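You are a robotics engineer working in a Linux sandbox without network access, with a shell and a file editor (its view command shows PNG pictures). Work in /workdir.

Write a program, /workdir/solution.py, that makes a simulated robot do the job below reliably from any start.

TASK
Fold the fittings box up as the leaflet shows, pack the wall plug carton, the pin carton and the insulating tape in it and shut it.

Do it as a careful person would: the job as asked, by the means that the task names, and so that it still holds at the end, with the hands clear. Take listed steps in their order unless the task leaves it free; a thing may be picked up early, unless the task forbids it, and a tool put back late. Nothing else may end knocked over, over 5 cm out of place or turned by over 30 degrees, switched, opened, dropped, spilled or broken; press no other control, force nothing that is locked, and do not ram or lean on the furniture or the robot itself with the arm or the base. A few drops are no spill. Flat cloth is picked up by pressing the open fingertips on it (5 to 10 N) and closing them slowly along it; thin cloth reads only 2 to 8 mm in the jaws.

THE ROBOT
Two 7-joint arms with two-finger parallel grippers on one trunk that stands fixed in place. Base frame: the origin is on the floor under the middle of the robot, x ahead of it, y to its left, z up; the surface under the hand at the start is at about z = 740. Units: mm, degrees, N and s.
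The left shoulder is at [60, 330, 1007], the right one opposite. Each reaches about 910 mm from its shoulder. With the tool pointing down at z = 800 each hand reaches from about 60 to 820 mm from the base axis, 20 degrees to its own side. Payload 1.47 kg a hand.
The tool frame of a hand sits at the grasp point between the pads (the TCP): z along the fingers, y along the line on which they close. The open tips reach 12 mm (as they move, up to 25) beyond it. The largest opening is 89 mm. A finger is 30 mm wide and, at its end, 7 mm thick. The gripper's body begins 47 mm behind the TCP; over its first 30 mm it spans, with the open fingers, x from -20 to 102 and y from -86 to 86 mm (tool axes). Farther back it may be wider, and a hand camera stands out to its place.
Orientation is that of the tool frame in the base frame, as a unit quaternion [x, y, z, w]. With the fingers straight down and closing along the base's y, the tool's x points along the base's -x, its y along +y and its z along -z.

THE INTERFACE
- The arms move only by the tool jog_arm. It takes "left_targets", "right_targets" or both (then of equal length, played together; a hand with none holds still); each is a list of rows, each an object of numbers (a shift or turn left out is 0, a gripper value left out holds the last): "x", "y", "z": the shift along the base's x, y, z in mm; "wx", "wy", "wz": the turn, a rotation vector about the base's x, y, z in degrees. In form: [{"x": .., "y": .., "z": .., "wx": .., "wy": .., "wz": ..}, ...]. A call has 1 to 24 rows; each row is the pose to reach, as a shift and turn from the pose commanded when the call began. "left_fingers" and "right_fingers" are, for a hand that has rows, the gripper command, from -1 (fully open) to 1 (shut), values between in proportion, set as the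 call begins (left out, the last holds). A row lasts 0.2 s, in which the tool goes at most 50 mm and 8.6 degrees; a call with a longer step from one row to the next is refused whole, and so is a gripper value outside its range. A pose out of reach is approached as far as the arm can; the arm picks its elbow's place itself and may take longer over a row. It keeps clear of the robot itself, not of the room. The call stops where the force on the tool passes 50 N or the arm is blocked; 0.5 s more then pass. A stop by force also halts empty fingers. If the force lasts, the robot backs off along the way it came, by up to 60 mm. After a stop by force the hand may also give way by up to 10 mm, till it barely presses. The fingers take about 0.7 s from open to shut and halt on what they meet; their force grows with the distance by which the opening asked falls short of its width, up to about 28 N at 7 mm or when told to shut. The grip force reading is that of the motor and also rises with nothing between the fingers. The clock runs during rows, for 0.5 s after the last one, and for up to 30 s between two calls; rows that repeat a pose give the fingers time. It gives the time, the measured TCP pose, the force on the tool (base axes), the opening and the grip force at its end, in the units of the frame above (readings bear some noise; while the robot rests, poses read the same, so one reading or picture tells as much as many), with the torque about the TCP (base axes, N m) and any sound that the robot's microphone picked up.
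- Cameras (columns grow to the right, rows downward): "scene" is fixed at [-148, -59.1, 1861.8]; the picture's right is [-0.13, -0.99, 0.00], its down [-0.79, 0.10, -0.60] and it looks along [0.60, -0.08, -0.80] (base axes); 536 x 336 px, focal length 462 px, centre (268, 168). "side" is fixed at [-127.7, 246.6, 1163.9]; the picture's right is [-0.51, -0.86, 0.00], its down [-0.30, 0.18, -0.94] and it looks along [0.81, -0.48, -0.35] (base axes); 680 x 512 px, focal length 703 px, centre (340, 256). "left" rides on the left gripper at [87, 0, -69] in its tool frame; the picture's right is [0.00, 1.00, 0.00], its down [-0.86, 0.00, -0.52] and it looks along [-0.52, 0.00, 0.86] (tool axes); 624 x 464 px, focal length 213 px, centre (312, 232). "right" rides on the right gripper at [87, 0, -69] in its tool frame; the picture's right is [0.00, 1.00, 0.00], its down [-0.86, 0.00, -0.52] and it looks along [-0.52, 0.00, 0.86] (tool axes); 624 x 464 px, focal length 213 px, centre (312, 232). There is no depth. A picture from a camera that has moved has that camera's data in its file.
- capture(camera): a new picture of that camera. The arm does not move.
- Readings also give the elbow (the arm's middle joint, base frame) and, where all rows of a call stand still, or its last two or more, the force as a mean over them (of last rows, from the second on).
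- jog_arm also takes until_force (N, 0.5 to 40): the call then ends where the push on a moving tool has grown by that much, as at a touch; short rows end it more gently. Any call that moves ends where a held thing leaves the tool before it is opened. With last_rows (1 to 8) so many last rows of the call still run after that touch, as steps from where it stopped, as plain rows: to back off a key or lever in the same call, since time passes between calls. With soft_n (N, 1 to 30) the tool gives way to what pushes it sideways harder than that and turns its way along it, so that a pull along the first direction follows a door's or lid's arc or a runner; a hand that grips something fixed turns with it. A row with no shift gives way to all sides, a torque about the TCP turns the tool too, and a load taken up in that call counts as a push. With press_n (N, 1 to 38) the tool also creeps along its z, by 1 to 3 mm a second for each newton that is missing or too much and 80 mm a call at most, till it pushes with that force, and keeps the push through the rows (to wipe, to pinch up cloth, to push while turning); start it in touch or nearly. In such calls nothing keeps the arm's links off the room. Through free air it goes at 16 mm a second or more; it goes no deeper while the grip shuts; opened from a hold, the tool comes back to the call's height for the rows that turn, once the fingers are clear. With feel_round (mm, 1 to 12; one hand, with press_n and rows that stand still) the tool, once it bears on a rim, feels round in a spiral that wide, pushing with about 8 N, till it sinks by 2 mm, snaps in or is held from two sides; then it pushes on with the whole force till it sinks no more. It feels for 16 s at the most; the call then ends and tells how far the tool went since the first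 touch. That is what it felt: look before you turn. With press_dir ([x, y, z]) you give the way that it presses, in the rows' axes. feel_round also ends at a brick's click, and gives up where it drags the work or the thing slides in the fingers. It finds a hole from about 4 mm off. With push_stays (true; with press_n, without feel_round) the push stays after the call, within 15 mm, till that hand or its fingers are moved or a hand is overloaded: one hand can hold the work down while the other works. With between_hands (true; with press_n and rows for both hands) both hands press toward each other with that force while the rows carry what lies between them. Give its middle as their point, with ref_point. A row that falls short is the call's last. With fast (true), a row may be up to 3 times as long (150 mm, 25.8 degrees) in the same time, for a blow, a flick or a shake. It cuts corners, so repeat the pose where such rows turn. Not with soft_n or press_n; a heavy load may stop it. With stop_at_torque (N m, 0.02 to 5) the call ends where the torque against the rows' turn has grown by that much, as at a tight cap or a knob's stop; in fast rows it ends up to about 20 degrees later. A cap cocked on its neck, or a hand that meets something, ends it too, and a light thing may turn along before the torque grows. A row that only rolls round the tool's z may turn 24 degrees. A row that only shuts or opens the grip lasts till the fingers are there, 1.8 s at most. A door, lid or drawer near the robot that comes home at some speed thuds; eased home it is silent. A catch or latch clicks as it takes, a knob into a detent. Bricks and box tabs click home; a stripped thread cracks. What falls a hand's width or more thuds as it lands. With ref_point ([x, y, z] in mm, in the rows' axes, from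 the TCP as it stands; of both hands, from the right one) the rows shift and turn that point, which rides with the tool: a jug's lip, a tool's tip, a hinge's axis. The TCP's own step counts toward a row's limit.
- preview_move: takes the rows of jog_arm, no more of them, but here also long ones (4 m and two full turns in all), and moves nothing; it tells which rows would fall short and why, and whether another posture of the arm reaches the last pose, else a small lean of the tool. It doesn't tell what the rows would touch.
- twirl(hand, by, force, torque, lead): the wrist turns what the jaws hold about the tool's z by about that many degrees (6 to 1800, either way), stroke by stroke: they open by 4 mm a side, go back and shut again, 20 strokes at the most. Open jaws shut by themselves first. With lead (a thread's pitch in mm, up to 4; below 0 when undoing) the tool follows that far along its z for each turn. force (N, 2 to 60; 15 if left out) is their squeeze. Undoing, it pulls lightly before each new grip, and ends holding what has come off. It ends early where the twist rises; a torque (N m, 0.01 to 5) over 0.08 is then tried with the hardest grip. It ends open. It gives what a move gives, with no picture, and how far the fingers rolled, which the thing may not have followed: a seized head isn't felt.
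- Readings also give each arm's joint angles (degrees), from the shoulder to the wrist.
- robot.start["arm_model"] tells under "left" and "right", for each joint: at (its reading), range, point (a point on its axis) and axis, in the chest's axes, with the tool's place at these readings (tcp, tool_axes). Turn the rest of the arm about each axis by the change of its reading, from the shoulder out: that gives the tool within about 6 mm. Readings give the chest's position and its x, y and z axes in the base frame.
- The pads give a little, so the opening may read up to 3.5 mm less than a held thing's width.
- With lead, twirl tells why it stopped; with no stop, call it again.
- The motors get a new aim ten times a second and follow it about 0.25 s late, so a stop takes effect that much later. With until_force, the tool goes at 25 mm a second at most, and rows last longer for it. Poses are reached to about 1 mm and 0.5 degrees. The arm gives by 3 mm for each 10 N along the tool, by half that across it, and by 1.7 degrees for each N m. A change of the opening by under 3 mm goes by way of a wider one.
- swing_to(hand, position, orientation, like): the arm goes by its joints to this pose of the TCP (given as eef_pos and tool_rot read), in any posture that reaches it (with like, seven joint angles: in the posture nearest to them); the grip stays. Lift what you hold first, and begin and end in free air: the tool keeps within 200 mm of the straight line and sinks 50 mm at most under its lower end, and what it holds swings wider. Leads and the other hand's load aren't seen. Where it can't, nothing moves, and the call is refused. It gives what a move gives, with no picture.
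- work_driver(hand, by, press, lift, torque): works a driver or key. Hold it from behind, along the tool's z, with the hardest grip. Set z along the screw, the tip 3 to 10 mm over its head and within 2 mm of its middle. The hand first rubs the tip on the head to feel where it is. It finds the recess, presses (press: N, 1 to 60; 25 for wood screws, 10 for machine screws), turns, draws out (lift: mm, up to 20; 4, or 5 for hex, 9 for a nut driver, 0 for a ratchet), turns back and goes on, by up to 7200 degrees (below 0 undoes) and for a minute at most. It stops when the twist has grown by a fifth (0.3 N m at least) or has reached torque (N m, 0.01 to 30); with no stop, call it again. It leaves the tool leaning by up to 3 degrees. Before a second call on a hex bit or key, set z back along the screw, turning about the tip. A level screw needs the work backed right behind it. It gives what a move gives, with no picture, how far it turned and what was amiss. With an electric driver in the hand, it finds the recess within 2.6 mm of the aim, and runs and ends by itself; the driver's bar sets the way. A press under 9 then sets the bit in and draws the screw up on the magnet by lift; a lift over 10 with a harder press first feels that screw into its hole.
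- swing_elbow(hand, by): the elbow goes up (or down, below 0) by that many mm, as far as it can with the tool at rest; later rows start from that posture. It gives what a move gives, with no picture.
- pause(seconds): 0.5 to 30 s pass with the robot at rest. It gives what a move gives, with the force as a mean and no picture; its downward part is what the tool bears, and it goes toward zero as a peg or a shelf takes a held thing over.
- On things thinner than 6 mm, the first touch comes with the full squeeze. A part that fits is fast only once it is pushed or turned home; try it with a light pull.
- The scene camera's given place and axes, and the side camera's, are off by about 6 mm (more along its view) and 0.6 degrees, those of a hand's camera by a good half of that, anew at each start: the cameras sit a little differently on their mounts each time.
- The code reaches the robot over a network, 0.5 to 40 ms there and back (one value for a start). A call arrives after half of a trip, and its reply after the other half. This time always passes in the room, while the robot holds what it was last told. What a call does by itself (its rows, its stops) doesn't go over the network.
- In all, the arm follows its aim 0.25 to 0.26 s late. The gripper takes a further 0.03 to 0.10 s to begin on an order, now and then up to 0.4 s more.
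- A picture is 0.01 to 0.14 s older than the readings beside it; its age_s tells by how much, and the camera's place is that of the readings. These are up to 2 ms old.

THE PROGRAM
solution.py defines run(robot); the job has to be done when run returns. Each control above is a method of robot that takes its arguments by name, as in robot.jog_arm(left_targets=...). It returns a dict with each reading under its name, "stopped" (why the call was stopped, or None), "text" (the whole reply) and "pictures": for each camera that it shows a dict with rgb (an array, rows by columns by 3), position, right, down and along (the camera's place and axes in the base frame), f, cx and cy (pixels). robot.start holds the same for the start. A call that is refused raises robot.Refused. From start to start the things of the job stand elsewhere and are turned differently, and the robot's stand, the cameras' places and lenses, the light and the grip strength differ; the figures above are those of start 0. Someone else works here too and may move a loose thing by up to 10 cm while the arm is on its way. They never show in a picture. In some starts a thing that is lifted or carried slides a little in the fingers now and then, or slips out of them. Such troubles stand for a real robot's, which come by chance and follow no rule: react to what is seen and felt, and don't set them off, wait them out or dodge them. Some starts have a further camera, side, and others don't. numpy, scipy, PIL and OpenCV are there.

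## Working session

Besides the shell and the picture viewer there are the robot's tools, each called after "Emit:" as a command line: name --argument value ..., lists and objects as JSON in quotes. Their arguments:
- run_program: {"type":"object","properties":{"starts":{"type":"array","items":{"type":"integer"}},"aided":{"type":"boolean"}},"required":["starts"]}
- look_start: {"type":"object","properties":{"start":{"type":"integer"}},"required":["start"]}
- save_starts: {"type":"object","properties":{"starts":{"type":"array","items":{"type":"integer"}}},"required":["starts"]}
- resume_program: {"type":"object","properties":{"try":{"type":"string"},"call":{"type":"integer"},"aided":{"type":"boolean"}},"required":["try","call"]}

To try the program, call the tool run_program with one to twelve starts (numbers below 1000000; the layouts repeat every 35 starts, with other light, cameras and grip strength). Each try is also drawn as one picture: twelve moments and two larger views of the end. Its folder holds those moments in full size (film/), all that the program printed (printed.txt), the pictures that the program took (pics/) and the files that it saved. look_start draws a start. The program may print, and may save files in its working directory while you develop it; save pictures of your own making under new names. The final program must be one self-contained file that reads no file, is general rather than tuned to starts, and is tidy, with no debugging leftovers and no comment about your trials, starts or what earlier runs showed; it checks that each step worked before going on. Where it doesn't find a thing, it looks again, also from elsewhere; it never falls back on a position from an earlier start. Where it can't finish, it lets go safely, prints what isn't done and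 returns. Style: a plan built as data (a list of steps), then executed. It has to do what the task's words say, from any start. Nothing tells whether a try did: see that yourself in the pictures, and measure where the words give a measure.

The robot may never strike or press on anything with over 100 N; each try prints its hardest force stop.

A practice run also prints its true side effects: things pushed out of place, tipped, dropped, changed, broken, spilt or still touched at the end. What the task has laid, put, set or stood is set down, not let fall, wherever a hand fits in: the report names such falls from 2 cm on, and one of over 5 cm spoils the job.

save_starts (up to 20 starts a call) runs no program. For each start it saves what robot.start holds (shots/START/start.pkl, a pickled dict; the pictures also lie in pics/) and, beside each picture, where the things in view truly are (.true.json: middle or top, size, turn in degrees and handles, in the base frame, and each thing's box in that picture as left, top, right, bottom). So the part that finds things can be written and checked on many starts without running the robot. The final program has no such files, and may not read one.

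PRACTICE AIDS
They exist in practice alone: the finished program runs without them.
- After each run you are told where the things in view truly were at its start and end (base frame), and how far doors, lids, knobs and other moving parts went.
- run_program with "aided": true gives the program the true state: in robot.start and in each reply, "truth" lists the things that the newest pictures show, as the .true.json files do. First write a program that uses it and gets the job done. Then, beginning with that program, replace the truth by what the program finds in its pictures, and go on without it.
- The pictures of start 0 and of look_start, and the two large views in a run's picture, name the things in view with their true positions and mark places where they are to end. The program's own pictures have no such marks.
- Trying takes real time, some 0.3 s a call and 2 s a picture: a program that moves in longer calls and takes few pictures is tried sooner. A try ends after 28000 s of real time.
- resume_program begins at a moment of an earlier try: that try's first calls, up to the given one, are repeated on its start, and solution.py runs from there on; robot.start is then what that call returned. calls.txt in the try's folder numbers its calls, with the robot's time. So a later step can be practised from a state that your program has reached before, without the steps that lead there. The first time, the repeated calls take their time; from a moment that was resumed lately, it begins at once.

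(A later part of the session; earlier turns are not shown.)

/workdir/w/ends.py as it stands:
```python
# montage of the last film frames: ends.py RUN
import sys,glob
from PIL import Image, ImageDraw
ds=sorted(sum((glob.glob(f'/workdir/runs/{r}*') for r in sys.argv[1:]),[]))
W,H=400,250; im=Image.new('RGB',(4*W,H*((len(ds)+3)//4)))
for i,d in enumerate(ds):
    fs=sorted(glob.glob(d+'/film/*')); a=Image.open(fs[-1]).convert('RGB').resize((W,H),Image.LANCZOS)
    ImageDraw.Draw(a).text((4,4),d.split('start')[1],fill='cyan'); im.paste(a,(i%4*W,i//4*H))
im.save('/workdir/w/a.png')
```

View /workdir/w/a.png

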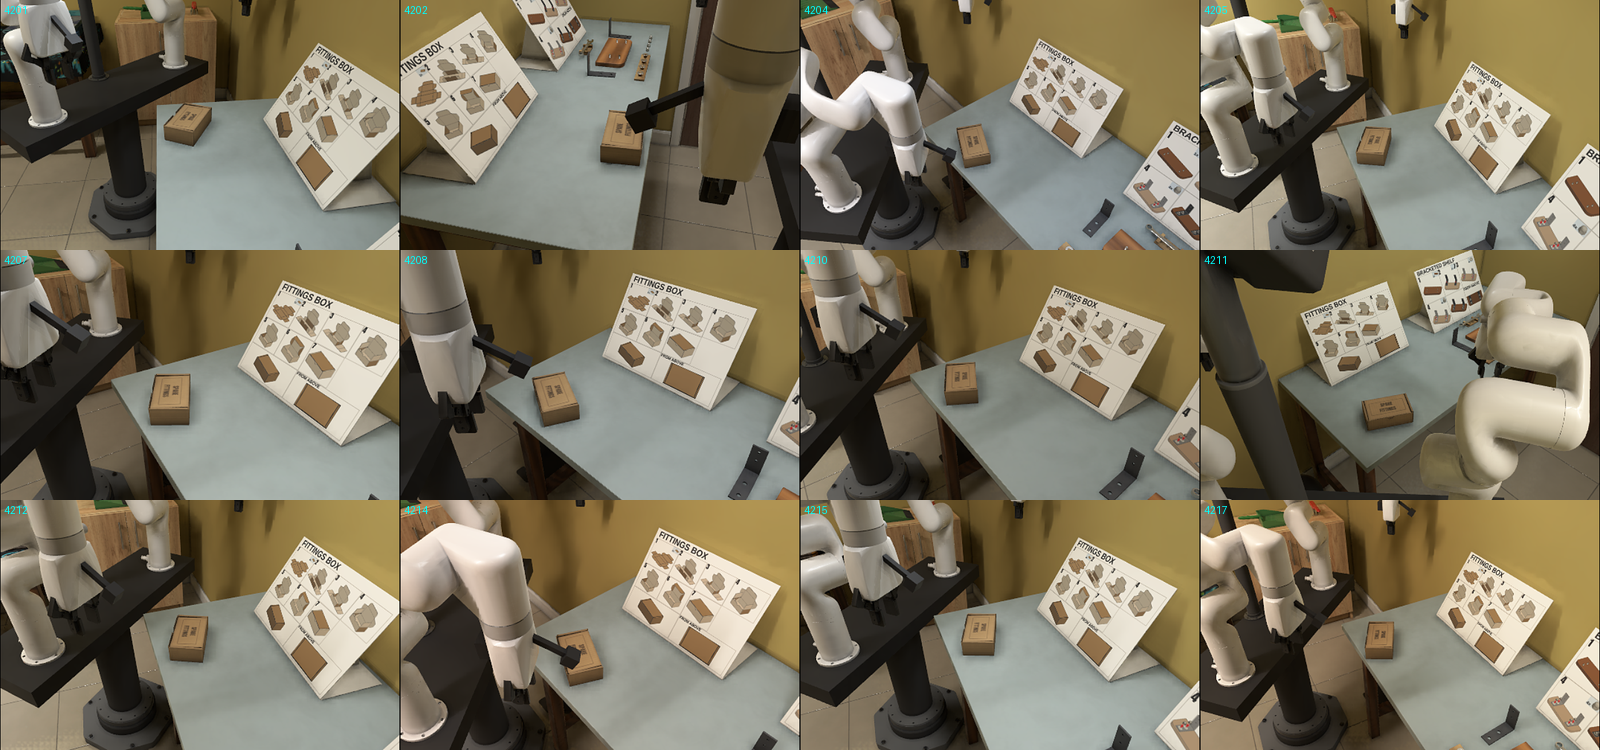

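Emit:
run_program --starts '[4218,4219,4221,4222,4224,4225,4227,4228,4230,4232,4233]'

```text
start 4218: the program ran to its end; ended at 623 s after 335 calls; force stops 0; side effects: none; picture: runs/085_start4218/film.png
truly, at the start (base frame, mm): fittings box middle [493.0, -105.0, 741.0], turned -48.0 degrees; wall plug carton middle [550.0, 200.0, 749.0], turned -178.0 degrees; fittings box inside top [496.0, -102.0, 742.0], turned -48.0 degrees; pin carton middle [881.0, -171.0, 748.0], turned -167.0 degrees; insulating tape middle [459.0, 113.0, 748.0], turned -137.0 degrees; fittings box front wall middle [438.0, -155.0, 741.0], turned to 0.0 degrees (shut 90.0, open 0.0); fittings box right front ear middle [506.0, -227.0, 741.0], turned to -0.0 degrees (shut 90.0, open 0.0); fittings box left front ear middle [372.0, -80.0, 741.0], turned to -0.0 degrees (shut 90.0, open 0.0); fittings box left lid wing middle [542.0, 63.0, 741.0], turned to 0.0 degrees (shut 90.0, open 0.0); fittings box left inner wall middle [384.0, 16.0, 741.0], turned to -0.0 degrees (shut 90.0, open 0.0); fittings box left back ear middle [480.0, 17.0, 741.0], turned to 0.0 degrees (shut 90.0, open 0.0); fittings box right outer wall middle [565.0, -184.0, 741.0], turned to -0.0 degrees (shut 90.0, open 0.0); fittings box left outer wall middle [421.0, -26.0, 741.0], turned to -0.0 degrees (shut 90.0, open 0.0); fittings box left wall top middle [402.0, -5.0, 741.0], turned to -0.0 degrees (shut 90.0, open 0.0); fittings box right wall top middle [584.0, -205.0, 741.0], turned to -0.0 degrees (shut 90.0, open 0.0); fittings box back wall middle [548.0, -55.0, 741.0], turned to -0.0 degrees (shut 90.0, open 0.0)
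truly, at the end (base frame, mm): fittings box middle [478.0, -79.0, 741.0], turned -70.0 degrees; wall plug carton middle [470.0, -52.0, 751.0], turned -160.0 degrees; fittings box inside top [482.0, -78.0, 742.0], turned -70.0 degrees; pin carton middle [491.0, -107.0, 750.0], turned -161.0 degrees; insulating tape middle [476.0, -57.0, 768.0], turned -126.0 degrees; fittings box right wall top middle [505.0, -153.0, 793.0], turned to 94.5 degrees (shut 90.0, open 0.0); fittings box right front ear middle [477.0, -163.0, 767.0], turned to 89.4 degrees (shut 90.0, open 0.0); fittings box right outer wall middle [506.0, -155.0, 767.0], turned to 89.5 degrees (shut 90.0, open 0.0); fittings box right lid wing middle [501.0, -146.0, 772.0], turned to 96.1 degrees (shut 90.0, open 0.0); fittings box right inner wall middle [504.0, -151.0, 767.0], turned to 84.7 degrees (shut 90.0, open 0.0); fittings box right back ear middle [530.0, -144.0, 765.0], turned to 89.4 degrees (shut 90.0, open 0.0); fittings box front wall middle [431.0, -96.0, 767.0], turned to 86.0 degrees (shut 90.0, open 0.0); fittings box tuck flap middle [434.0, -95.0, 766.0], turned to 88.4 degrees (shut 90.0, open 0.0); fittings box lid middle [478.0, -79.0, 791.0], turned to 91.0 degrees (shut 90.0, open 0.0)
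truly, parts that move: fittings box front wall turns from 90 (shut) to 0 (open) degrees: 0 at the start, -0.9 to 89.3 on the way, 86 at the end; fittings box right front ear turns from 90 (shut) to 0 (open) degrees: -0 at the start, -0 to 164.3 on the way, 89.4 at the end; fittings box left front ear turns from 90 (shut) to 0 (open) degrees: -0 at the start, -0 to 163.1 on the way, 89.4 at the end; fittings box left lid wing turns from 90 (shut) to 0 (open) degrees: 0 at the start, -0.8 to 163.8 on the way, 94.7 at the end; fittings box left inner wall turns from 90 (shut) to 0 (open) degrees: -0 at the start, -0 to 107.6 on the way, 87.8 at the end; fittings box left back ear turns from 90 (shut) to 0 (open) degrees: 0 at the start, 0 to 157.5 on the way, 89.4 at the end; fittings box right outer wall turns from 90 (shut) to 0 (open) degrees: -0 at the start, -1.7 to 90.7 on the way, 89.5 at the end; fittings box left outer wall turns from 90 (shut) to 0 (open) degrees: -0 at the start, -0.1 to 90.9 on the way, 89.5 at the end
The box is folded, packed and shut.

start 4219: the program ran to its end; ended at 587 s after 329 calls; force stops 0; side effects: none; picture: runs/085_start4219/film.png
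truly, at the start (base frame, mm): fittings box middle [539.0, -199.0, 741.0], turned -24.0 degrees; wall plug carton middle [465.0, 35.0, 749.0], turned 36.0 degrees; fittings box inside top [541.0, -195.0, 742.0], turned -24.0 degrees; pin carton middle [863.0, -334.0, 748.0], turned 10.0 degrees; insulating tape middle [540.0, 124.0, 748.0], turned 103.0 degrees; fittings box left front ear middle [419.0, -225.0, 741.0], turned to -0.0 degrees (shut 90.0, open 0.0); fittings box front wall middle [509.0, -267.0, 741.0], turned to 0.0 degrees (shut 90.0, open 0.0); fittings box left outer wall middle [441.0, -155.0, 741.0], turned to -0.0 degrees (shut 90.0, open 0.0); fittings box left wall top middle [415.0, -144.0, 741.0], turned to -0.0 degrees (shut 90.0, open 0.0); fittings box left inner wall middle [390.0, -133.0, 741.0], turned to -0.0 degrees (shut 90.0, open 0.0); fittings box left back ear middle [478.0, -92.0, 741.0], turned to 0.0 degrees (shut 90.0, open 0.0); fittings box right front ear middle [600.0, -306.0, 741.0], turned to -0.0 degrees (shut 90.0, open 0.0); fittings box back wall middle [569.0, -131.0, 741.0], turned to -0.0 degrees (shut 90.0, open 0.0); fittings box right outer wall middle [637.0, -242.0, 741.0], turned to -0.0 degrees (shut 90.0, open 0.0); fittings box left lid wing middle [516.0, -26.0, 741.0], turned to 0.0 degrees (shut 90.0, open 0.0); fittings box right wall top middle [663.0, -254.0, 741.0], turned to -0.0 degrees (shut 90.0, open 0.0)
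truly, at the end (base frame, mm): fittings box middle [460.0, -124.0, 741.0], turned -73.0 degrees; wall plug carton middle [455.0, -96.0, 751.0], turned 17.0 degrees; fittings box inside top [463.0, -123.0, 742.0], turned -73.0 degrees; pin carton middle [473.0, -154.0, 750.0], turned 16.0 degrees; insulating tape middle [461.0, -102.0, 768.0], turned 104.0 degrees; fittings box right wall top middle [482.0, -200.0, 793.0], turned to 94.5 degrees (shut 90.0, open 0.0); fittings box right front ear middle [454.0, -208.0, 767.0], turned to 89.4 degrees (shut 90.0, open 0.0); fittings box right outer wall middle [483.0, -202.0, 767.0], turned to 89.5 degrees (shut 90.0, open 0.0); fittings box right lid wing middle [479.0, -192.0, 772.0], turned to 96.4 degrees (shut 90.0, open 0.0); fittings box right inner wall middle [481.0, -197.0, 767.0], turned to 84.6 degrees (shut 90.0, open 0.0); fittings box right back ear middle [508.0, -192.0, 765.0], turned to 89.4 degrees (shut 90.0, open 0.0); fittings box front wall middle [411.0, -138.0, 767.0], turned to 85.9 degrees (shut 90.0, open 0.0); fittings box lid middle [459.0, -124.0, 791.0], turned to 91.0 degrees (shut 90.0, open 0.0); fittings box tuck flap middle [415.0, -137.0, 766.0], turned to 88.4 degrees (shut 90.0, open 0.0); fittings box back wall middle [505.0, -110.0, 767.0], turned to 91.5 degrees (shut 90.0, open 0.0); fittings box left wall top middle [437.0, -49.0, 793.0], turned to 94.4 degrees (shut 90.0, open 0.0)
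truly, parts that move: fittings box left front ear turns from 90 (shut) to 0 (open) degrees: -0 at the start, -0 to 162.3 on the way, 89.4 at the end; fittings box front wall turns from 90 (shut) to 0 (open) degrees: 0 at the start, -0.6 to 89.2 on the way, 85.9 at the end; fittings box left outer wall turns from 90 (shut) to 0 (open) degrees: -0 at the start, -0.4 to 90.9 on the way, 89.5 at the end; fittings box left wall top turns from 90 (shut) to 0 (open) degrees: -0 at the start, -0 to 102.2 on the way, 94.4 at the end; fittings box left inner wall turns from 90 (shut) to 0 (open) degrees: -0 at the start, -0 to 106.8 on the way, 84.7 at the end; fittings box left back ear turns from 90 (shut) to 0 (open) degrees: 0 at the start, 0 to 160.8 on the way, 89.4 at the end; fittings box right front ear turns from 90 (shut) to 0 (open) degrees: -0 at the start, -0 to 163.6 on the way, 89.4 at the end; fittings box back wall turns from 90 (shut) to 0 (open) degrees: -0 at the start, -0 to 140.5 on the way, 91.5 at the end
The box is folded, packed and shut.

start 4221: the program ran to its end; ended at 584 s after 319 calls; force stops 0; side effects: none; picture: runs/085_start4221/film.png
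truly, at the start (base frame, mm): fittings box middle [596.0, -26.0, 741.0], turned -90.0 degrees; wall plug carton middle [745.0, 224.0, 749.0], turned 44.0 degrees; fittings box inside top [600.0, -26.0, 742.0], turned -90.0 degrees; pin carton middle [730.0, -273.0, 748.0], turned -117.0 degrees; insulating tape middle [637.0, 209.0, 748.0], turned 174.0 degrees; fittings box right front ear middle [523.0, -125.0, 741.0], turned to -0.0 degrees (shut 90.0, open 0.0); fittings box left front ear middle [523.0, 73.0, 741.0], turned to -0.0 degrees (shut 90.0, open 0.0); fittings box right inner wall middle [595.0, -189.0, 741.0], turned to -0.0 degrees (shut 90.0, open 0.0); fittings box right wall top middle [595.0, -161.0, 741.0], turned to -0.0 degrees (shut 90.0, open 0.0); fittings box right outer wall middle [595.0, -133.0, 741.0], turned to -0.0 degrees (shut 90.0, open 0.0); fittings box front wall middle [521.0, -26.0, 741.0], turned to 0.0 degrees (shut 90.0, open 0.0); fittings box left inner wall middle [596.0, 137.0, 741.0], turned to -0.0 degrees (shut 90.0, open 0.0); fittings box left wall top middle [596.0, 109.0, 741.0], turned to -0.0 degrees (shut 90.0, open 0.0); fittings box left outer wall middle [596.0, 81.0, 741.0], turned to -0.0 degrees (shut 90.0, open 0.0); wide washer middle [560.0, -403.0, 759.0], turned 0.0 degrees; fittings box right back ear middle [668.0, -126.0, 741.0], turned to 0.0 degrees (shut 90.0, open 0.0)
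truly, at the end (base frame, mm): fittings box middle [560.0, -2.0, 741.0], turned -87.0 degrees; wall plug carton middle [561.0, 27.0, 751.0], turned 3.0 degrees; fittings box inside top [564.0, -2.0, 742.0], turned -87.0 degrees; pin carton middle [565.0, -31.0, 750.0], turned 2.0 degrees; insulating tape middle [569.0, 22.0, 768.0], turned 164.0 degrees; wide washer middle [560.0, -403.0, 759.0], turned 0.0 degrees; wide washer middle [560.0, -458.0, 759.0], turned 0.0 degrees; wide washer middle [560.0, -513.0, 759.0], turned 0.0 degrees; washer holder middle [560.0, -485.0, 751.0], turned -90.0 degrees; wide washer middle [560.0, -568.0, 759.0], turned 0.0 degrees; dome nut middle [560.0, -650.0, 748.0], turned 0.0 degrees; shelf bracket middle [699.0, -395.0, 780.0], turned -86.0 degrees; dome nut middle [560.0, -697.0, 748.0], turned 25.0 degrees; fittings box left wall top middle [556.0, 77.0, 793.0], turned to 95.6 degrees (shut 90.0, open 0.0); fittings box right wall top middle [563.0, -80.0, 793.0], turned to 93.0 degrees (shut 90.0, open 0.0); bedside shelf middle [685.0, -590.0, 756.0], turned -90.0 degrees
truly, parts that move: fittings box right front ear turns from 90 (shut) to 0 (open) degrees: -0 at the start, -0 to 162.6 on the way, 89.4 at the end; fittings box left front ear turns from 90 (shut) to 0 (open) degrees: -0 at the start, -0 to 165.2 on the way, 89.4 at the end; fittings box right inner wall turns from 90 (shut) to 0 (open) degrees: -0 at the start, -0 to 106.3 on the way, 86.2 at the end; fittings box right wall top turns from 90 (shut) to 0 (open) degrees: -0 at the start, -0 to 102.6 on the way, 93 at the end; fittings box right outer wall turns from 90 (shut) to 0 (open) degrees: -0 at the start, -1.7 to 90.7 on the way, 89.5 at the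 end; fittings box front wall turns from 90 (shut) to 0 (open) degrees: 0 at the start, -1 to 89.9 on the way, 87.4 at the end; fittings box left inner wall turns from 90 (shut) to 0 (open) degrees: -0 at the start, -0 to 108 on the way, 83.6 at the end; fittings box left wall top turns from 90 (shut) to 0 (open) degrees: -0 at the start, -0 to 103.6 on the way, 95.6 at the end
The box is folded, packed and shut.

start 4222: the program ran to its end; ended at 612 s after 341 calls; force stops 0; side effects: none; picture: runs/085_start4222/film.png
truly, at the start (base frame, mm): fittings box middle [596.0, -184.0, 741.0], turned -19.0 degrees; wall plug carton middle [515.0, 103.0, 749.0], turned 124.0 degrees; fittings box inside top [597.0, -181.0, 742.0], turned -19.0 degrees; pin carton middle [816.0, -196.0, 748.0], turned -72.0 degrees; insulating tape middle [449.0, 10.0, 748.0], turned 5.0 degrees; fittings box left front ear middle [478.0, -222.0, 741.0], turned to -0.0 degrees (shut 90.0, open 0.0); fittings box front wall middle [572.0, -255.0, 741.0], turned to 0.0 degrees (shut 90.0, open 0.0); fittings box left outer wall middle [494.0, -150.0, 741.0], turned to -0.0 degrees (shut 90.0, open 0.0); fittings box left wall top middle [468.0, -141.0, 741.0], turned to -0.0 degrees (shut 90.0, open 0.0); fittings box left inner wall middle [441.0, -132.0, 741.0], turned to -0.0 degrees (shut 90.0, open 0.0); fittings box right front ear middle [667.0, -285.0, 741.0], turned to -0.0 degrees (shut 90.0, open 0.0); fittings box left back ear middle [525.0, -84.0, 741.0], turned to 0.0 degrees (shut 90.0, open 0.0); fittings box back wall middle [620.0, -114.0, 741.0], turned to -0.0 degrees (shut 90.0, open 0.0); fittings box right outer wall middle [697.0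, -219.0, 741.0], turned to -0.0 degrees (shut 90.0, open 0.0); fittings box right wall top middle [724.0, -228.0, 741.0], turned to -0.0 degrees (shut 90.0, open 0.0); fittings box left lid wing middle [557.0, -14.0, 741.0], turned to 0.0 degrees (shut 90.0, open 0.0)
truly, at the end (base frame, mm): fittings box middle [475.0, -59.0, 741.0], turned -69.0 degrees; wall plug carton middle [468.0, -33.0, 751.0], turned 21.0 degrees; fittings box inside top [479.0, -57.0, 742.0], turned -69.0 degrees; pin carton middle [491.0, -88.0, 750.0], turned 20.0 degrees; insulating tape middle [471.0, -37.0, 768.0], turned -24.0 degrees; fittings box right wall top middle [503.0, -132.0, 793.0], turned to 93.1 degrees (shut 90.0, open 0.0); fittings box right front ear middle [475.0, -143.0, 767.0], turned to 89.4 degrees (shut 90.0, open 0.0); fittings box right outer wall middle [504.0, -135.0, 767.0], turned to 89.5 degrees (shut 90.0, open 0.0); fittings box right lid wing middle [499.0, -125.0, 772.0], turned to 94.9 degrees (shut 90.0, open 0.0); fittings box right inner wall middle [502.0, -130.0, 767.0], turned to 86.1 degrees (shut 90.0, open 0.0); fittings box right back ear middle [528.0, -123.0, 765.0], turned to 89.4 degrees (shut 90.0, open 0.0); fittings box front wall middle [428.0, -77.0, 767.0], turned to 86.4 degrees (shut 90.0, open 0.0); fittings box tuck flap middle [431.0, -75.0, 766.0], turned to 88.5 degrees (shut 90.0, open 0.0); fittings box lid middle [475.0, -59.0, 791.0], turned to 91.0 degrees (shut 90.0, open 0.0)
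truly, parts that move: fittings box left front ear turns from 90 (shut) to 0 (open) degrees: -0 at the start, -0 to 164.7 on the way, 89.4 at the end; fittings box front wall turns from 90 (shut) to 0 (open) degrees: 0 at the start, -0.6 to 90 on the way, 86.4 at the end; fittings box left outer wall turns from 90 (shut) to 0 (open) degrees: -0 at the start, -0 to 90.8 on the way, 89.5 at the end; fittings box left wall top turns from 90 (shut) to 0 (open) degrees: -0 at the start, -0 to 102.7 on the way, 94.9 at the end; fittings box left inner wall turns from 90 (shut) to 0 (open) degrees: -0 at the start, -0 to 106.7 on the way, 84.3 at the end; fittings box right front ear turns from 90 (shut) to 0 (open) degrees: -0 at the start, -0 to 162.9 on the way, 89.4 at the end; fittings box left back ear turns from 90 (shut) to 0 (open) degrees: 0 at the start, 0 to 161.3 on the way, 89.4 at the end; fittings box back wall turns from 90 (shut) to 0 (open) degrees: -0 at the start, -0 to 140.9 on the way, 91.5 at the end
The box is folded, packed and shut.

start 4224: the program ran to its end; ended at 599 s after 331 calls; force stops 0; side effects: none; picture: runs/085_start4224/film.png
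truly, at the start (base frame, mm): fittings box middle [551.0, -164.0, 741.0], turned -62.0 degrees; wall plug carton middle [352.0, -36.0, 749.0], turned -157.0 degrees; fittings box inside top [555.0, -162.0, 742.0], turned -62.0 degrees; pin carton middle [797.0, -291.0, 748.0], turned -22.0 degrees; insulating tape middle [518.0, 180.0, 748.0], turned 52.0 degrees; fittings box left inner wall middle [474.0, -21.0, 741.0], turned to -0.0 degrees (shut 90.0, open 0.0); fittings box front wall middle [486.0, -199.0, 741.0], turned to 0.0 degrees (shut 90.0, open 0.0); fittings box right front ear middle [534.0, -286.0, 741.0], turned to -0.0 degrees (shut 90.0, open 0.0); fittings box left wall top middle [487.0, -45.0, 741.0], turned to -0.0 degrees (shut 90.0, open 0.0); fittings box left outer wall middle [500.0, -70.0, 741.0], turned to -0.0 degrees (shut 90.0, open 0.0); fittings box left front ear middle [440.0, -111.0, 741.0], turned to -0.0 degrees (shut 90.0, open 0.0); fittings box left back ear middle [568.0, -42.0, 741.0], turned to 0.0 degrees (shut 90.0, open 0.0); fittings box right outer wall middle [602.0, -258.0, 741.0], turned to -0.0 degrees (shut 90.0, open 0.0); fittings box right wall top middle [615.0, -283.0, 741.0], turned to -0.0 degrees (shut 90.0, open 0.0); fittings box right inner wall middle [628.0, -308.0, 741.0], turned to -0.0 degrees (shut 90.0, open 0.0); fittings box left lid wing middle [639.0, -13.0, 741.0], turned to 0.0 degrees (shut 90.0, open 0.0)
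truly, at the end (base frame, mm): fittings box middle [446.0, -110.0, 741.0], turned -68.0 degrees; wall plug carton middle [438.0, -82.0, 751.0], turned -159.0 degrees; fittings box inside top [450.0, -109.0, 742.0], turned -68.0 degrees; pin carton middle [462.0, -138.0, 750.0], turned 21.0 degrees; insulating tape middle [446.0, -86.0, 768.0], turned 28.0 degrees; fittings box right wall top middle [475.0, -184.0, 793.0], turned to 93.1 degrees (shut 90.0, open 0.0); fittings box right front ear middle [448.0, -194.0, 766.0], turned to 89.4 degrees (shut 90.0, open 0.0); fittings box right outer wall middle [476.0, -186.0, 767.0], turned to 89.5 degrees (shut 90.0, open 0.0); fittings box right lid wing middle [471.0, -176.0, 772.0], turned to 96.7 degrees (shut 90.0, open 0.0); fittings box right inner wall middle [474.0, -181.0, 767.0], turned to 86.1 degrees (shut 90.0, open 0.0); fittings box right back ear middle [500.0, -173.0, 765.0], turned to 89.5 degrees (shut 90.0, open 0.0); fittings box front wall middle [400.0, -129.0, 767.0], turned to 87.5 degrees (shut 90.0, open 0.0); fittings box tuck flap middle [402.0, -128.0, 766.0], turned to 88.5 degrees (shut 90.0, open 0.0); fittings box lid middle [446.0, -110.0, 791.0], turned to 91.0 degrees (shut 90.0, open 0.0); fittings box back wall middle [490.0, -93.0, 767.0], turned to 91.5 degrees (shut 90.0, open 0.0); fittings box left wall top middle [417.0, -37.0, 793.0], turned to 91.2 degrees (shut 90.0, open 0.0)
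truly, parts that move: fittings box left inner wall turns from 90 (shut) to 0 (open) degrees: -0 at the start, -0.1 to 106.6 on the way, 88 at the end; fittings box front wall turns from 90 (shut) to 0 (open) degrees: 0 at the start, -0.5 to 90 on the way, 87.5 at the end; fittings box right front ear turns from 90 (shut) to 0 (open) degrees: -0 at the start, -0 to 161.9 on the way, 89.4 at the end; fittings box left wall top turns from 90 (shut) to 0 (open) degrees: -0 at the start, -0.1 to 102.8 on the way, 91.2 at the end; fittings box left outer wall turns from 90 (shut) to 0 (open) degrees: -0 at the start, -0.1 to 90.6 on the way, 89.5 at the end; fittings box left front ear turns from 90 (shut) to 0 (open) degrees: -0 at the start, -0 to 165 on the way, 89.4 at the end; fittings box left back ear turns from 90 (shut) to 0 (open) degrees: 0 at the start, 0 to 159.1 on the way, 89.4 at the end; fittings box right outer wall turns from 90 (shut) to 0 (open) degrees: -0 at the start, -1 to 90.7 on the way, 89.5 at the end
The box is folded, packed and shut.

start 4225: the program ran to its end; ended at 605 s after 330 calls; force stops 0; side effects: none; picture: runs/085_start4225/film.png
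truly, at the start (base frame, mm): fittings box middle [599.0, -241.0, 741.0], turned -68.0 degrees; wall plug carton middle [635.0, -11.0, 749.0], turned 44.0 degrees; fittings box inside top [603.0, -239.0, 742.0], turned -68.0 degrees; pin carton middle [795.0, -265.0, 750.0], turned -166.0 degrees; insulating tape middle [460.0, -52.0, 748.0], turned -157.0 degrees; fittings box front wall middle [530.0, -269.0, 741.0], turned to 0.0 degrees (shut 90.0, open 0.0); fittings box left front ear middle [494.0, -176.0, 741.0], turned to -0.0 degrees (shut 90.0, open 0.0); fittings box right front ear middle [569.0, -360.0, 741.0], turned to 0.0 degrees (shut 90.0, open 0.0); fittings box left inner wall middle [538.0, -90.0, 741.0], turned to -0.0 degrees (shut 90.0, open 0.0); fittings box left outer wall middle [559.0, -142.0, 741.0], turned to -0.0 degrees (shut 90.0, open 0.0); fittings box right outer wall middle [639.0, -340.0, 741.0], turned to 0.0 degrees (shut 90.0, open 0.0); fittings box left wall top middle [548.0, -116.0, 741.0], turned to -0.0 degrees (shut 90.0, open 0.0); fittings box right wall top middle [650.0, -366.0, 741.0], turned to -0.0 degrees (shut 90.0, open 0.0); fittings box right inner wall middle [660.0, -392.0, 741.0], turned to -0.0 degrees (shut 90.0, open 0.0); fittings box left back ear middle [629.0, -122.0, 741.0], turned to 0.0 degrees (shut 90.0, open 0.0); fittings box back wall middle [668.0, -213.0, 741.0], turned to -0.0 degrees (shut 90.0, open 0.0)
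truly, at the end (base frame, mm): fittings box middle [460.0, -128.0, 741.0], turned -74.0 degrees; wall plug carton middle [453.0, -99.0, 751.0], turned 16.0 degrees; fittings box inside top [464.0, -126.0, 742.0], turned -74.0 degrees; pin carton middle [474.0, -159.0, 750.0], turned -164.0 degrees; insulating tape middle [467.0, -103.0, 768.0], turned -149.0 degrees; fittings box right wall top middle [482.0, -203.0, 793.0], turned to 94.3 degrees (shut 90.0, open 0.0); fittings box right front ear middle [455.0, -211.0, 766.0], turned to 89.4 degrees (shut 90.0, open 0.0); fittings box right outer wall middle [483.0, -205.0, 767.0], turned to 89.5 degrees (shut 90.0, open 0.0); fittings box right lid wing middle [480.0, -194.0, 772.0], turned to 99.4 degrees (shut 90.0, open 0.0); fittings box right inner wall middle [482.0, -200.0, 767.0], turned to 84.9 degrees (shut 90.0, open 0.0); fittings box right back ear middle [509.0, -195.0, 765.0], turned to 89.4 degrees (shut 90.0, open 0.0); fittings box front wall middle [413.0, -142.0, 767.0], turned to 87.2 degrees (shut 90.0, open 0.0); fittings box lid middle [461.0, -127.0, 791.0], turned to 91.8 degrees (shut 90.0, open 0.0); fittings box tuck flap middle [416.0, -141.0, 766.0], turned to 87.6 degrees (shut 90.0, open 0.0); fittings box back wall middle [507.0, -114.0, 767.0], turned to 90.7 degrees (shut 90.0, open 0.0); fittings box left wall top middle [438.0, -52.0, 793.0], turned to 92.7 degrees (shut 90.0, open 0.0)
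truly, parts that move: fittings box front wall turns from 90 (shut) to 0 (open) degrees: 0 at the start, -1.3 to 89.8 on the way, 87.2 at the end; fittings box left front ear turns from 90 (shut) to 0 (open) degrees: -0 at the start, -0 to 165.2 on the way, 89.4 at the end; fittings box right front ear turns from 90 (shut) to 0 (open) degrees: 0 at the start, 0 to 165.7 on the way, 89.4 at the end; fittings box left inner wall turns from 90 (shut) to 0 (open) degrees: -0 at the start, -0 to 107 on the way, 86.5 at the end; fittings box left outer wall turns from 90 (shut) to 0 (open) degrees: -0 at the start, -0.1 to 90.6 on the way, 89.5 at the end; fittings box right outer wall turns from 90 (shut) to 0 (open) degrees: 0 at the start, -1.9 to 90.7 on the way, 89.5 at the end; fittings box left wall top turns from 90 (shut) to 0 (open) degrees: -0 at the start, -0 to 102.9 on the way, 92.7 at the end; fittings box right wall top turns from 90 (shut) to 0 (open) degrees: -0 at the start, -0 to 102.8 on the way, 94.3 at the end
The box is folded, packed and shut.

start 4227: the program ran to its end; ended at 560 s after 314 calls; force stops 0; side effects: none; picture: runs/085_start4227/film.png
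truly, at the start (base frame, mm): fittings box middle [538.0, -137.0, 741.0], turned -51.0 degrees; wall plug carton middle [522.0, 113.0, 749.0], turned -44.0 degrees; fittings box inside top [541.0, -135.0, 742.0], turned -51.0 degrees; pin carton middle [876.0, -188.0, 748.0], turned 31.0 degrees; insulating tape middle [551.0, 251.0, 748.0], turned -9.0 degrees; fittings box right front ear middle [543.0, -260.0, 741.0], turned to -0.0 degrees (shut 90.0, open 0.0); fittings box right outer wall middle [604.0, -221.0, 741.0], turned to -0.0 degrees (shut 90.0, open 0.0); fittings box right wall top middle [622.0, -243.0, 741.0], turned to -0.0 degrees (shut 90.0, open 0.0); fittings box right inner wall middle [639.0, -265.0, 741.0], turned to -0.0 degrees (shut 90.0, open 0.0); fittings box front wall middle [480.0, -184.0, 741.0], turned to 0.0 degrees (shut 90.0, open 0.0); fittings box right back ear middle [656.0, -169.0, 741.0], turned to 0.0 degrees (shut 90.0, open 0.0); fittings box back wall middle [596.0, -91.0, 741.0], turned to -0.0 degrees (shut 90.0, open 0.0); fittings box left front ear middle [419.0, -105.0, 741.0], turned to -0.0 degrees (shut 90.0, open 0.0); fittings box left inner wall middle [436.0, -10.0, 741.0], turned to -0.0 degrees (shut 90.0, open 0.0); fittings box left wall top middle [453.0, -32.0, 741.0], turned to -0.0 degrees (shut 90.0, open 0.0); fittings box right lid wing middle [711.0, -116.0, 741.0], turned to 0.0 degrees (shut 90.0, open 0.0)
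truly, at the end (base frame, mm): fittings box middle [478.0, -64.0, 741.0], turned -73.0 degrees; wall plug carton middle [473.0, -35.0, 751.0], turned -163.0 degrees; fittings box inside top [481.0, -63.0, 742.0], turned -73.0 degrees; pin carton middle [490.0, -92.0, 750.0], turned 17.0 degrees; insulating tape middle [479.0, -41.0, 768.0], turned -21.0 degrees; fittings box right wall top middle [500.0, -140.0, 793.0], turned to 94.4 degrees (shut 90.0, open 0.0); fittings box right front ear middle [473.0, -148.0, 766.0], turned to 89.4 degrees (shut 90.0, open 0.0); fittings box right outer wall middle [501.0, -142.0, 767.0], turned to 89.5 degrees (shut 90.0, open 0.0); fittings box right lid wing middle [497.0, -132.0, 772.0], turned to 96.8 degrees (shut 90.0, open 0.0); fittings box right inner wall middle [500.0, -137.0, 767.0], turned to 84.8 degrees (shut 90.0, open 0.0); fittings box right back ear middle [526.0, -132.0, 765.0], turned to 89.4 degrees (shut 90.0, open 0.0); fittings box front wall middle [430.0, -79.0, 767.0], turned to 86.9 degrees (shut 90.0, open 0.0); fittings box tuck flap middle [433.0, -78.0, 766.0], turned to 88.5 degrees (shut 90.0, open 0.0); fittings box lid middle [477.0, -64.0, 791.0], turned to 91.0 degrees (shut 90.0, open 0.0)
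truly, parts that move: fittings box right front ear turns from 90 (shut) to 0 (open) degrees: -0 at the start, -0 to 163.2 on the way, 89.4 at the end; fittings box right outer wall turns from 90 (shut) to 0 (open) degrees: -0 at the start, -2 to 90.7 on the way, 89.5 at the end; fittings box right wall top turns from 90 (shut) to 0 (open) degrees: -0 at the start, -0.1 to 102.7 on the way, 94.4 at the end; fittings box right inner wall turns from 90 (shut) to 0 (open) degrees: -0 at the start, -0.1 to 107.6 on the way, 84.8 at the end; fittings box front wall turns from 90 (shut) to 0 (open) degrees: 0 at the start, -0.6 to 89.8 on the way, 86.9 at the end; fittings box right back ear turns from 90 (shut) to 0 (open) degrees: 0 at the start, -0.2 to 172 on the way, 89.4 at the end; fittings box back wall turns from 90 (shut) to 0 (open) degrees: -0 at the start, -0 to 141.1 on the way, 91.5 at the end; fittings box left front ear turns from 90 (shut) to 0 (open) degrees: -0 at the start, -0 to 163.8 on the way, 89.4 at the end
The box is folded, packed and shut.

start 4228: the program ran to its end; ended at 584 s after 327 calls; force stops 0; side effects: none; picture: runs/085_start4228/film.png
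truly, at the start (base frame, mm): fittings box middle [543.0, -106.0, 741.0], turned -61.0 degrees; wall plug carton middle [583.0, 235.0, 749.0], turned -76.0 degrees; fittings box inside top [546.0, -104.0, 742.0], turned -61.0 degrees; pin carton middle [783.0, -182.0, 748.0], turned -174.0 degrees; insulating tape middle [460.0, 141.0, 748.0], turned 148.0 degrees; fittings box right front ear middle [528.0, -228.0, 741.0], turned to -0.0 degrees (shut 90.0, open 0.0); fittings box right outer wall middle [595.0, -199.0, 741.0], turned to -0.0 degrees (shut 90.0, open 0.0); fittings box right wall top middle [609.0, -224.0, 741.0], turned to -0.0 degrees (shut 90.0, open 0.0); fittings box right inner wall middle [622.0, -248.0, 741.0], turned to -0.0 degrees (shut 90.0, open 0.0); fittings box front wall middle [478.0, -142.0, 741.0], turned to 0.0 degrees (shut 90.0, open 0.0); fittings box right back ear middle [655.0, -156.0, 741.0], turned to 0.0 degrees (shut 90.0, open 0.0); fittings box left inner wall middle [463.0, 37.0, 741.0], turned to -0.0 degrees (shut 90.0, open 0.0); fittings box back wall middle [608.0, -69.0, 741.0], turned to -0.0 degrees (shut 90.0, open 0.0); fittings box left front ear middle [431.0, -55.0, 741.0], turned to -0.0 degrees (shut 90.0, open 0.0); fittings box left wall top middle [476.0, 13.0, 741.0], turned to -0.0 degrees (shut 90.0, open 0.0); fittings box left back ear middle [558.0, 17.0, 741.0], turned to 0.0 degrees (shut 90.0, open 0.0)
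truly, at the end (base frame, mm): fittings box middle [478.0, -64.0, 741.0], turned -73.0 degrees; wall plug carton middle [473.0, -36.0, 751.0], turned -163.0 degrees; fittings box inside top [481.0, -63.0, 742.0], turned -73.0 degrees; pin carton middle [493.0, -93.0, 750.0], turned -163.0 degrees; insulating tape middle [478.0, -42.0, 768.0], turned -119.0 degrees; fittings box right wall top middle [500.0, -140.0, 793.0], turned to 94.3 degrees (shut 90.0, open 0.0); fittings box right front ear middle [472.0, -148.0, 766.0], turned to 89.4 degrees (shut 90.0, open 0.0); fittings box right outer wall middle [501.0, -142.0, 767.0], turned to 89.5 degrees (shut 90.0, open 0.0); fittings box right inner wall middle [499.0, -137.0, 767.0], turned to 84.8 degrees (shut 90.0, open 0.0); fittings box right lid wing middle [497.0, -132.0, 772.0], turned to 97.7 degrees (shut 90.0, open 0.0); fittings box right back ear middle [526.0, -132.0, 765.0], turned to 89.4 degrees (shut 90.0, open 0.0); fittings box front wall middle [430.0, -79.0, 767.0], turned to 87.1 degrees (shut 90.0, open 0.0); fittings box tuck flap middle [433.0, -78.0, 766.0], turned to 88.5 degrees (shut 90.0, open 0.0); fittings box lid middle [477.0, -64.0, 791.0], turned to 91.0 degrees (shut 90.0, open 0.0)
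truly, parts that move: fittings box right front ear turns from 90 (shut) to 0 (open) degrees: -0 at the start, -0 to 164.4 on the way, 89.4 at the end; fittings box right outer wall turns from 90 (shut) to 0 (open) degrees: -0 at the start, -1.5 to 90.7 on the way, 89.5 at the end; fittings box right wall top turns from 90 (shut) to 0 (open) degrees: -0 at the start, -0.1 to 102.7 on the way, 94.3 at the end; fittings box right inner wall turns from 90 (shut) to 0 (open) degrees: -0 at the start, -0.1 to 105.5 on the way, 84.8 at the end; fittings box front wall turns from 90 (shut) to 0 (open) degrees: 0 at the start, -0.6 to 89.7 on the way, 87.1 at the end; fittings box right back ear turns from 90 (shut) to 0 (open) degrees: 0 at the start, -0.5 to 172 on the way, 89.4 at the end; fittings box left inner wall turns from 90 (shut) to 0 (open) degrees: -0 at the start, -0 to 108 on the way, 83.9 at the end; fittings box back wall turns from 90 (shut) to 0 (open) degrees: -0 at the start, -0 to 140.8 on the way, 91.5 at the end
The box is folded, packed and shut.

start 4230: the program ran to its end; ended at 633 s after 341 calls; force stops 0; side effects: none; picture: runs/085_start4230/film.png
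truly, at the start (base frame, mm): fittings box middle [560.0, -182.0, 741.0], turned -74.0 degrees; wall plug carton middle [382.0, -13.0, 749.0], turned 59.0 degrees; fittings box inside top [564.0, -181.0, 742.0], turned -74.0 degrees; pin carton middle [869.0, -318.0, 748.0], turned -129.0 degrees; insulating tape middle [530.0, 0.0, 750.0], turned -37.0 degrees; fittings box right front ear middle [518.0, -298.0, 741.0], turned to -0.0 degrees (shut 90.0, open 0.0); fittings box front wall middle [489.0, -203.0, 741.0], turned to -0.0 degrees (shut 90.0, open 0.0); fittings box right outer wall middle [590.0, -285.0, 741.0], turned to -0.0 degrees (shut 90.0, open 0.0); fittings box right wall top middle [598.0, -312.0, 741.0], turned to -0.0 degrees (shut 90.0, open 0.0); fittings box right inner wall middle [605.0, -339.0, 741.0], turned to -0.0 degrees (shut 90.0, open 0.0); fittings box right back ear middle [658.0, -257.0, 741.0], turned to 0.0 degrees (shut 90.0, open 0.0); fittings box left front ear middle [463.0, -107.0, 741.0], turned to -0.0 degrees (shut 90.0, open 0.0); fittings box left inner wall middle [515.0, -26.0, 741.0], turned to -0.0 degrees (shut 90.0, open 0.0); fittings box back wall middle [632.0, -161.0, 741.0], turned to 0.0 degrees (shut 90.0, open 0.0); fittings box left wall top middle [523.0, -52.0, 741.0], turned to -0.0 degrees (shut 90.0, open 0.0); fittings box left outer wall middle [530.0, -79.0, 741.0], turned to -0.0 degrees (shut 90.0, open 0.0)
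truly, at the end (base frame, mm): fittings box middle [460.0, -122.0, 741.0], turned -70.0 degrees; wall plug carton middle [457.0, -92.0, 751.0], turned 20.0 degrees; fittings box inside top [464.0, -121.0, 742.0], turned -70.0 degrees; pin carton middle [479.0, -148.0, 750.0], turned -160.0 degrees; insulating tape middle [464.0, -96.0, 768.0], turned 7.0 degrees; fittings box right wall top middle [487.0, -196.0, 793.0], turned to 94.2 degrees (shut 90.0, open 0.0); fittings box right front ear middle [459.0, -206.0, 767.0], turned to 89.4 degrees (shut 90.0, open 0.0); fittings box right outer wall middle [488.0, -198.0, 767.0], turned to 89.5 degrees (shut 90.0, open 0.0); fittings box right lid wing middle [484.0, -188.0, 772.0], turned to 96.8 degrees (shut 90.0, open 0.0); fittings box right inner wall middle [486.0, -194.0, 767.0], turned to 85.0 degrees (shut 90.0, open 0.0); fittings box right back ear middle [513.0, -187.0, 765.0], turned to 89.4 degrees (shut 90.0, open 0.0); fittings box front wall middle [413.0, -140.0, 767.0], turned to 85.4 degrees (shut 90.0, open 0.0); fittings box tuck flap middle [416.0, -139.0, 766.0], turned to 88.4 degrees (shut 90.0, open 0.0); fittings box lid middle [460.0, -122.0, 791.0], turned to 91.0 degrees (shut 90.0, open 0.0); fittings box back wall middle [505.0, -106.0, 767.0], turned to 91.5 degrees (shut 90.0, open 0.0); fittings box left wall top middle [433.0, -48.0, 793.0], turned to 89.8 degrees (shut 90.0, open 0.0)
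truly, parts that move: fittings box right front ear turns from 90 (shut) to 0 (open) degrees: -0 at the start, -0 to 156.1 on the way, 89.4 at the end; fittings box front wall turns from 90 (shut) to 0 (open) degrees: -0 at the start, -0.9 to 89.3 on the way, 85.4 at the end; fittings box right outer wall turns from 90 (shut) to 0 (open) degrees: -0 at the start, -1.7 to 90.5 on the way, 89.5 at the end; fittings box right wall top turns from 90 (shut) to 0 (open) degrees: -0 at the start, -0 to 103.4 on the way, 94.2 at the end; fittings box right inner wall turns from 90 (shut) to 0 (open) degrees: -0 at the start, -0 to 105.8 on the way, 85 at the end; fittings box right back ear turns from 90 (shut) to 0 (open) degrees: 0 at the start, -0.2 to 172 on the way, 89.4 at the end; fittings box left front ear turns from 90 (shut) to 0 (open) degrees: -0 at the start, -0 to 161.3 on the way, 89.4 at the end; fittings box left inner wall turns from 90 (shut) to 0 (open) degrees: -0 at the start, -0 to 107 on the way, 89.4 at the end
The box is folded, packed and shut.

start 4232: the program ran to its end; ended at 592 s after 329 calls; force stops 0; side effects: none; picture: runs/085_start4232/film.png
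truly, at the start (base frame, mm): fittings box middle [569.0, -141.0, 741.0], turned -33.0 degrees; wall plug carton middle [540.0, 140.0, 749.0], turned 54.0 degrees; fittings box inside top [571.0, -138.0, 742.0], turned -33.0 degrees; pin carton middle [868.0, -277.0, 748.0], turned 163.0 degrees; insulating tape middle [473.0, 81.0, 748.0], turned 66.0 degrees; fittings box front wall middle [529.0, -204.0, 741.0], turned to 0.0 degrees (shut 90.0, open 0.0); fittings box left front ear middle [446.0, -149.0, 741.0], turned to -0.0 degrees (shut 90.0, open 0.0); fittings box right front ear middle [613.0, -256.0, 741.0], turned to -0.0 degrees (shut 90.0, open 0.0); fittings box left outer wall middle [479.0, -83.0, 741.0], turned to -0.0 degrees (shut 90.0, open 0.0); fittings box left wall top middle [455.0, -68.0, 741.0], turned to -0.0 degrees (shut 90.0, open 0.0); fittings box right outer wall middle [659.0, -199.0, 741.0], turned to -0.0 degrees (shut 90.0, open 0.0); fittings box left inner wall middle [432.0, -53.0, 741.0], turned to -0.0 degrees (shut 90.0, open 0.0); fittings box right wall top middle [682.0, -215.0, 741.0], turned to -0.0 degrees (shut 90.0, open 0.0); fittings box left lid wing middle [572.0, 34.0, 741.0], turned to 0.0 degrees (shut 90.0, open 0.0); fittings box back wall middle [609.0, -79.0, 741.0], turned to -0.0 degrees (shut 90.0, open 0.0); fittings box right inner wall middle [706.0, -230.0, 741.0], turned to -0.0 degrees (shut 90.0, open 0.0)
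truly, at the end (base frame, mm): fittings box middle [477.0, -60.0, 741.0], turned -69.0 degrees; wall plug carton middle [472.0, -32.0, 751.0], turned 21.0 degrees; fittings box inside top [481.0, -59.0, 742.0], turned -69.0 degrees; pin carton middle [491.0, -90.0, 750.0], turned -159.0 degrees; insulating tape middle [478.0, -38.0, 768.0], turned 75.0 degrees; fittings box right wall top middle [505.0, -134.0, 793.0], turned to 94.5 degrees (shut 90.0, open 0.0); fittings box right front ear middle [478.0, -144.0, 766.0], turned to 89.4 degrees (shut 90.0, open 0.0); fittings box right outer wall middle [506.0, -136.0, 767.0], turned to 89.5 degrees (shut 90.0, open 0.0); fittings box right lid wing middle [502.0, -127.0, 772.0], turned to 95.0 degrees (shut 90.0, open 0.0); fittings box right inner wall middle [504.0, -131.0, 767.0], turned to 84.7 degrees (shut 90.0, open 0.0); fittings box right back ear middle [530.0, -124.0, 765.0], turned to 89.4 degrees (shut 90.0, open 0.0); fittings box front wall middle [431.0, -78.0, 767.0], turned to 87.0 degrees (shut 90.0, open 0.0); fittings box tuck flap middle [433.0, -77.0, 766.0], turned to 88.5 degrees (shut 90.0, open 0.0); fittings box lid middle [477.0, -60.0, 791.0], turned to 91.0 degrees (shut 90.0, open 0.0)
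truly, parts that move: fittings box front wall turns from 90 (shut) to 0 (open) degrees: 0 at the start, -0.7 to 89.8 on the way, 87 at the end; fittings box left front ear turns from 90 (shut) to 0 (open) degrees: -0 at the start, -0 to 163.1 on the way, 89.4 at the end; fittings box right front ear turns from 90 (shut) to 0 (open) degrees: -0 at the start, -0 to 160.7 on the way, 89.4 at the end; fittings box left outer wall turns from 90 (shut) to 0 (open) degrees: -0 at the start, -0.1 to 90.6 on the way, 89.5 at the end; fittings box left wall top turns from 90 (shut) to 0 (open) degrees: -0 at the start, -0 to 102.7 on the way, 95.7 at the end; fittings box right outer wall turns from 90 (shut) to 0 (open) degrees: -0 at the start, -2 to 90.7 on the way, 89.5 at the end; fittings box left inner wall turns from 90 (shut) to 0 (open) degrees: -0 at the start, -0 to 106.4 on the way, 83.5 at the end; fittings box right wall top turns from 90 (shut) to 0 (open) degrees: -0 at the start, -0 to 103 on the way, 94.5 at the end
The box is folded, packed and shut.

start 4233: the program ran to its end; ended at 660 s after 361 calls; force stops 0; side effects: none; picture: runs/085_start4233/film.png
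truly, at the start (base frame, mm): fittings box middle [572.0, -180.0, 741.0], turned -69.0 degrees; wall plug carton middle [557.0, 70.0, 749.0], turned -67.0 degrees; fittings box inside top [576.0, -179.0, 742.0], turned -69.0 degrees; pin carton middle [782.0, -298.0, 748.0], turned -169.0 degrees; insulating tape middle [379.0, -79.0, 748.0], turned 86.0 degrees; fittings box left inner wall middle [513.0, -28.0, 741.0], turned to -0.0 degrees (shut 90.0, open 0.0); fittings box right front ear middle [540.0, -299.0, 741.0], turned to -0.0 degrees (shut 90.0, open 0.0); fittings box left wall top middle [523.0, -54.0, 741.0], turned to -0.0 degrees (shut 90.0, open 0.0); fittings box front wall middle [503.0, -207.0, 741.0], turned to 0.0 degrees (shut 90.0, open 0.0); fittings box left outer wall middle [533.0, -80.0, 741.0], turned to -0.0 degrees (shut 90.0, open 0.0); fittings box left front ear middle [468.0, -114.0, 741.0], turned to -0.0 degrees (shut 90.0, open 0.0); fittings box left back ear middle [604.0, -61.0, 741.0], turned to 0.0 degrees (shut 90.0, open 0.0); fittings box right outer wall middle [610.0, -280.0, 741.0], turned to -0.0 degrees (shut 90.0, open 0.0); fittings box right wall top middle [621.0, -306.0, 741.0], turned to -0.0 degrees (shut 90.0, open 0.0); fittings box right inner wall middle [631.0, -332.0, 741.0], turned to -0.0 degrees (shut 90.0, open 0.0); fittings box left lid wing middle [678.0, -41.0, 741.0], turned to 0.0 degrees (shut 90.0, open 0.0)
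truly, at the end (base frame, mm): fittings box middle [463.0, -91.0, 741.0], turned -74.0 degrees; wall plug carton middle [458.0, -61.0, 751.0], turned 15.0 degrees; fittings box inside top [466.0, -90.0, 742.0], turned -74.0 degrees; pin carton middle [476.0, -118.0, 750.0], turned -164.0 degrees; insulating tape middle [463.0, -66.0, 768.0], turned 178.0 degrees; fittings box right wall top middle [484.0, -167.0, 793.0], turned to 94.6 degrees (shut 90.0, open 0.0); fittings box right front ear middle [456.0, -174.0, 766.0], turned to 89.4 degrees (shut 90.0, open 0.0); fittings box right outer wall middle [484.0, -169.0, 767.0], turned to 89.5 degrees (shut 90.0, open 0.0); fittings box right lid wing middle [481.0, -159.0, 772.0], turned to 96.9 degrees (shut 90.0, open 0.0); fittings box right inner wall middle [483.0, -164.0, 767.0], turned to 84.5 degrees (shut 90.0, open 0.0); fittings box right back ear middle [510.0, -159.0, 765.0], turned to 89.4 degrees (shut 90.0, open 0.0); fittings box front wall middle [414.0, -104.0, 767.0], turned to 86.9 degrees (shut 90.0, open 0.0); fittings box lid middle [462.0, -91.0, 791.0], turned to 91.0 degrees (shut 90.0, open 0.0); fittings box tuck flap middle [417.0, -103.0, 766.0], turned to 88.5 degrees (shut 90.0, open 0.0); fittings box back wall middle [509.0, -78.0, 767.0], turned to 91.5 degrees (shut 90.0, open 0.0)
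truly, parts that move: fittings box left inner wall turns from 90 (shut) to 0 (open) degrees: -0 at the start, -0 to 104.6 on the way, 84.8 at the end; fittings box right front ear turns from 90 (shut) to 0 (open) degrees: -0 at the start, -0 to 163.8 on the way, 89.4 at the end; fittings box left wall top turns from 90 (shut) to 0 (open) degrees: -0 at the start, -0 to 102.6 on the way, 94.4 at the end; fittings box front wall turns from 90 (shut) to 0 (open) degrees: 0 at the start, -0.7 to 90 on the way, 86.9 at the end; fittings box left outer wall turns from 90 (shut) to 0 (open) degrees: -0 at the start, -0.3 to 90.7 on the way, 89.5 at the end; fittings box left front ear turns from 90 (shut) to 0 (open) degrees: -0 at the start, -0 to 166.6 on the way, 89.4 at the end; fittings box left back ear turns from 90 (shut) to 0 (open) degrees: 0 at the start, 0 to 158.9 on the way, 89.4 at the end; fittings box right outer wall turns from 90 (shut) to 0 (open) degrees: -0 at the start, -2 to 90.7 on the way, 89.5 at the end
The box is folded, packed and shut.
```

```bash
cd /workdir; python3 w/ends.py 085; cmp solution.py w/final_083.py && cmp solution.py runs/085_start4233/solution.py && echo same; tail -n 12 solution.py
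for d in runs/08[345]_*; do echo -n "${d##*start}:$(grep -c capture $d/calls.txt) "; done; echo; cut -d' ' -f4- runs/08[345]_*/calls.txt | sort | uniq -c | sort -rn | head; cat runs/08[345]_*/printed.txt | sort | uniq -c
```

```text
same

def run(robot):
    job = Job(robot)
    for done, (title, step, *arguments) in enumerate(PLAN):
        try:
            step(job, *arguments)
        except (Failed, robot.Refused) as trouble:
            print(f'Could not {title}: {trouble}.')
            print('Not done:', '; '.join(entry[0] for entry in PLAN[done:]))
            job.give_up()
            return
    print('The box is folded, packed and shut.')
3500:54 3503:49 3506:49 3509:48 3513:58 3516:50 3520:53 3523:49 3526:49 3529:52 3531:54 3534:49 4201:51 4202:51 4204:51 4205:51 4207:51 4208:51 4210:51 4211:51 4212:53 4214:51 4215:54 4217:50 4218:52 4219:51 4221:49 4222:53 4224:52 4225:51 4227:49 4228:51 4230:53 4232:51 4233:56 
   6942 jog_arm
   1798 capture
   1545 pause
   1273 swing_to
     35 The box is folded, packed and shut.
```

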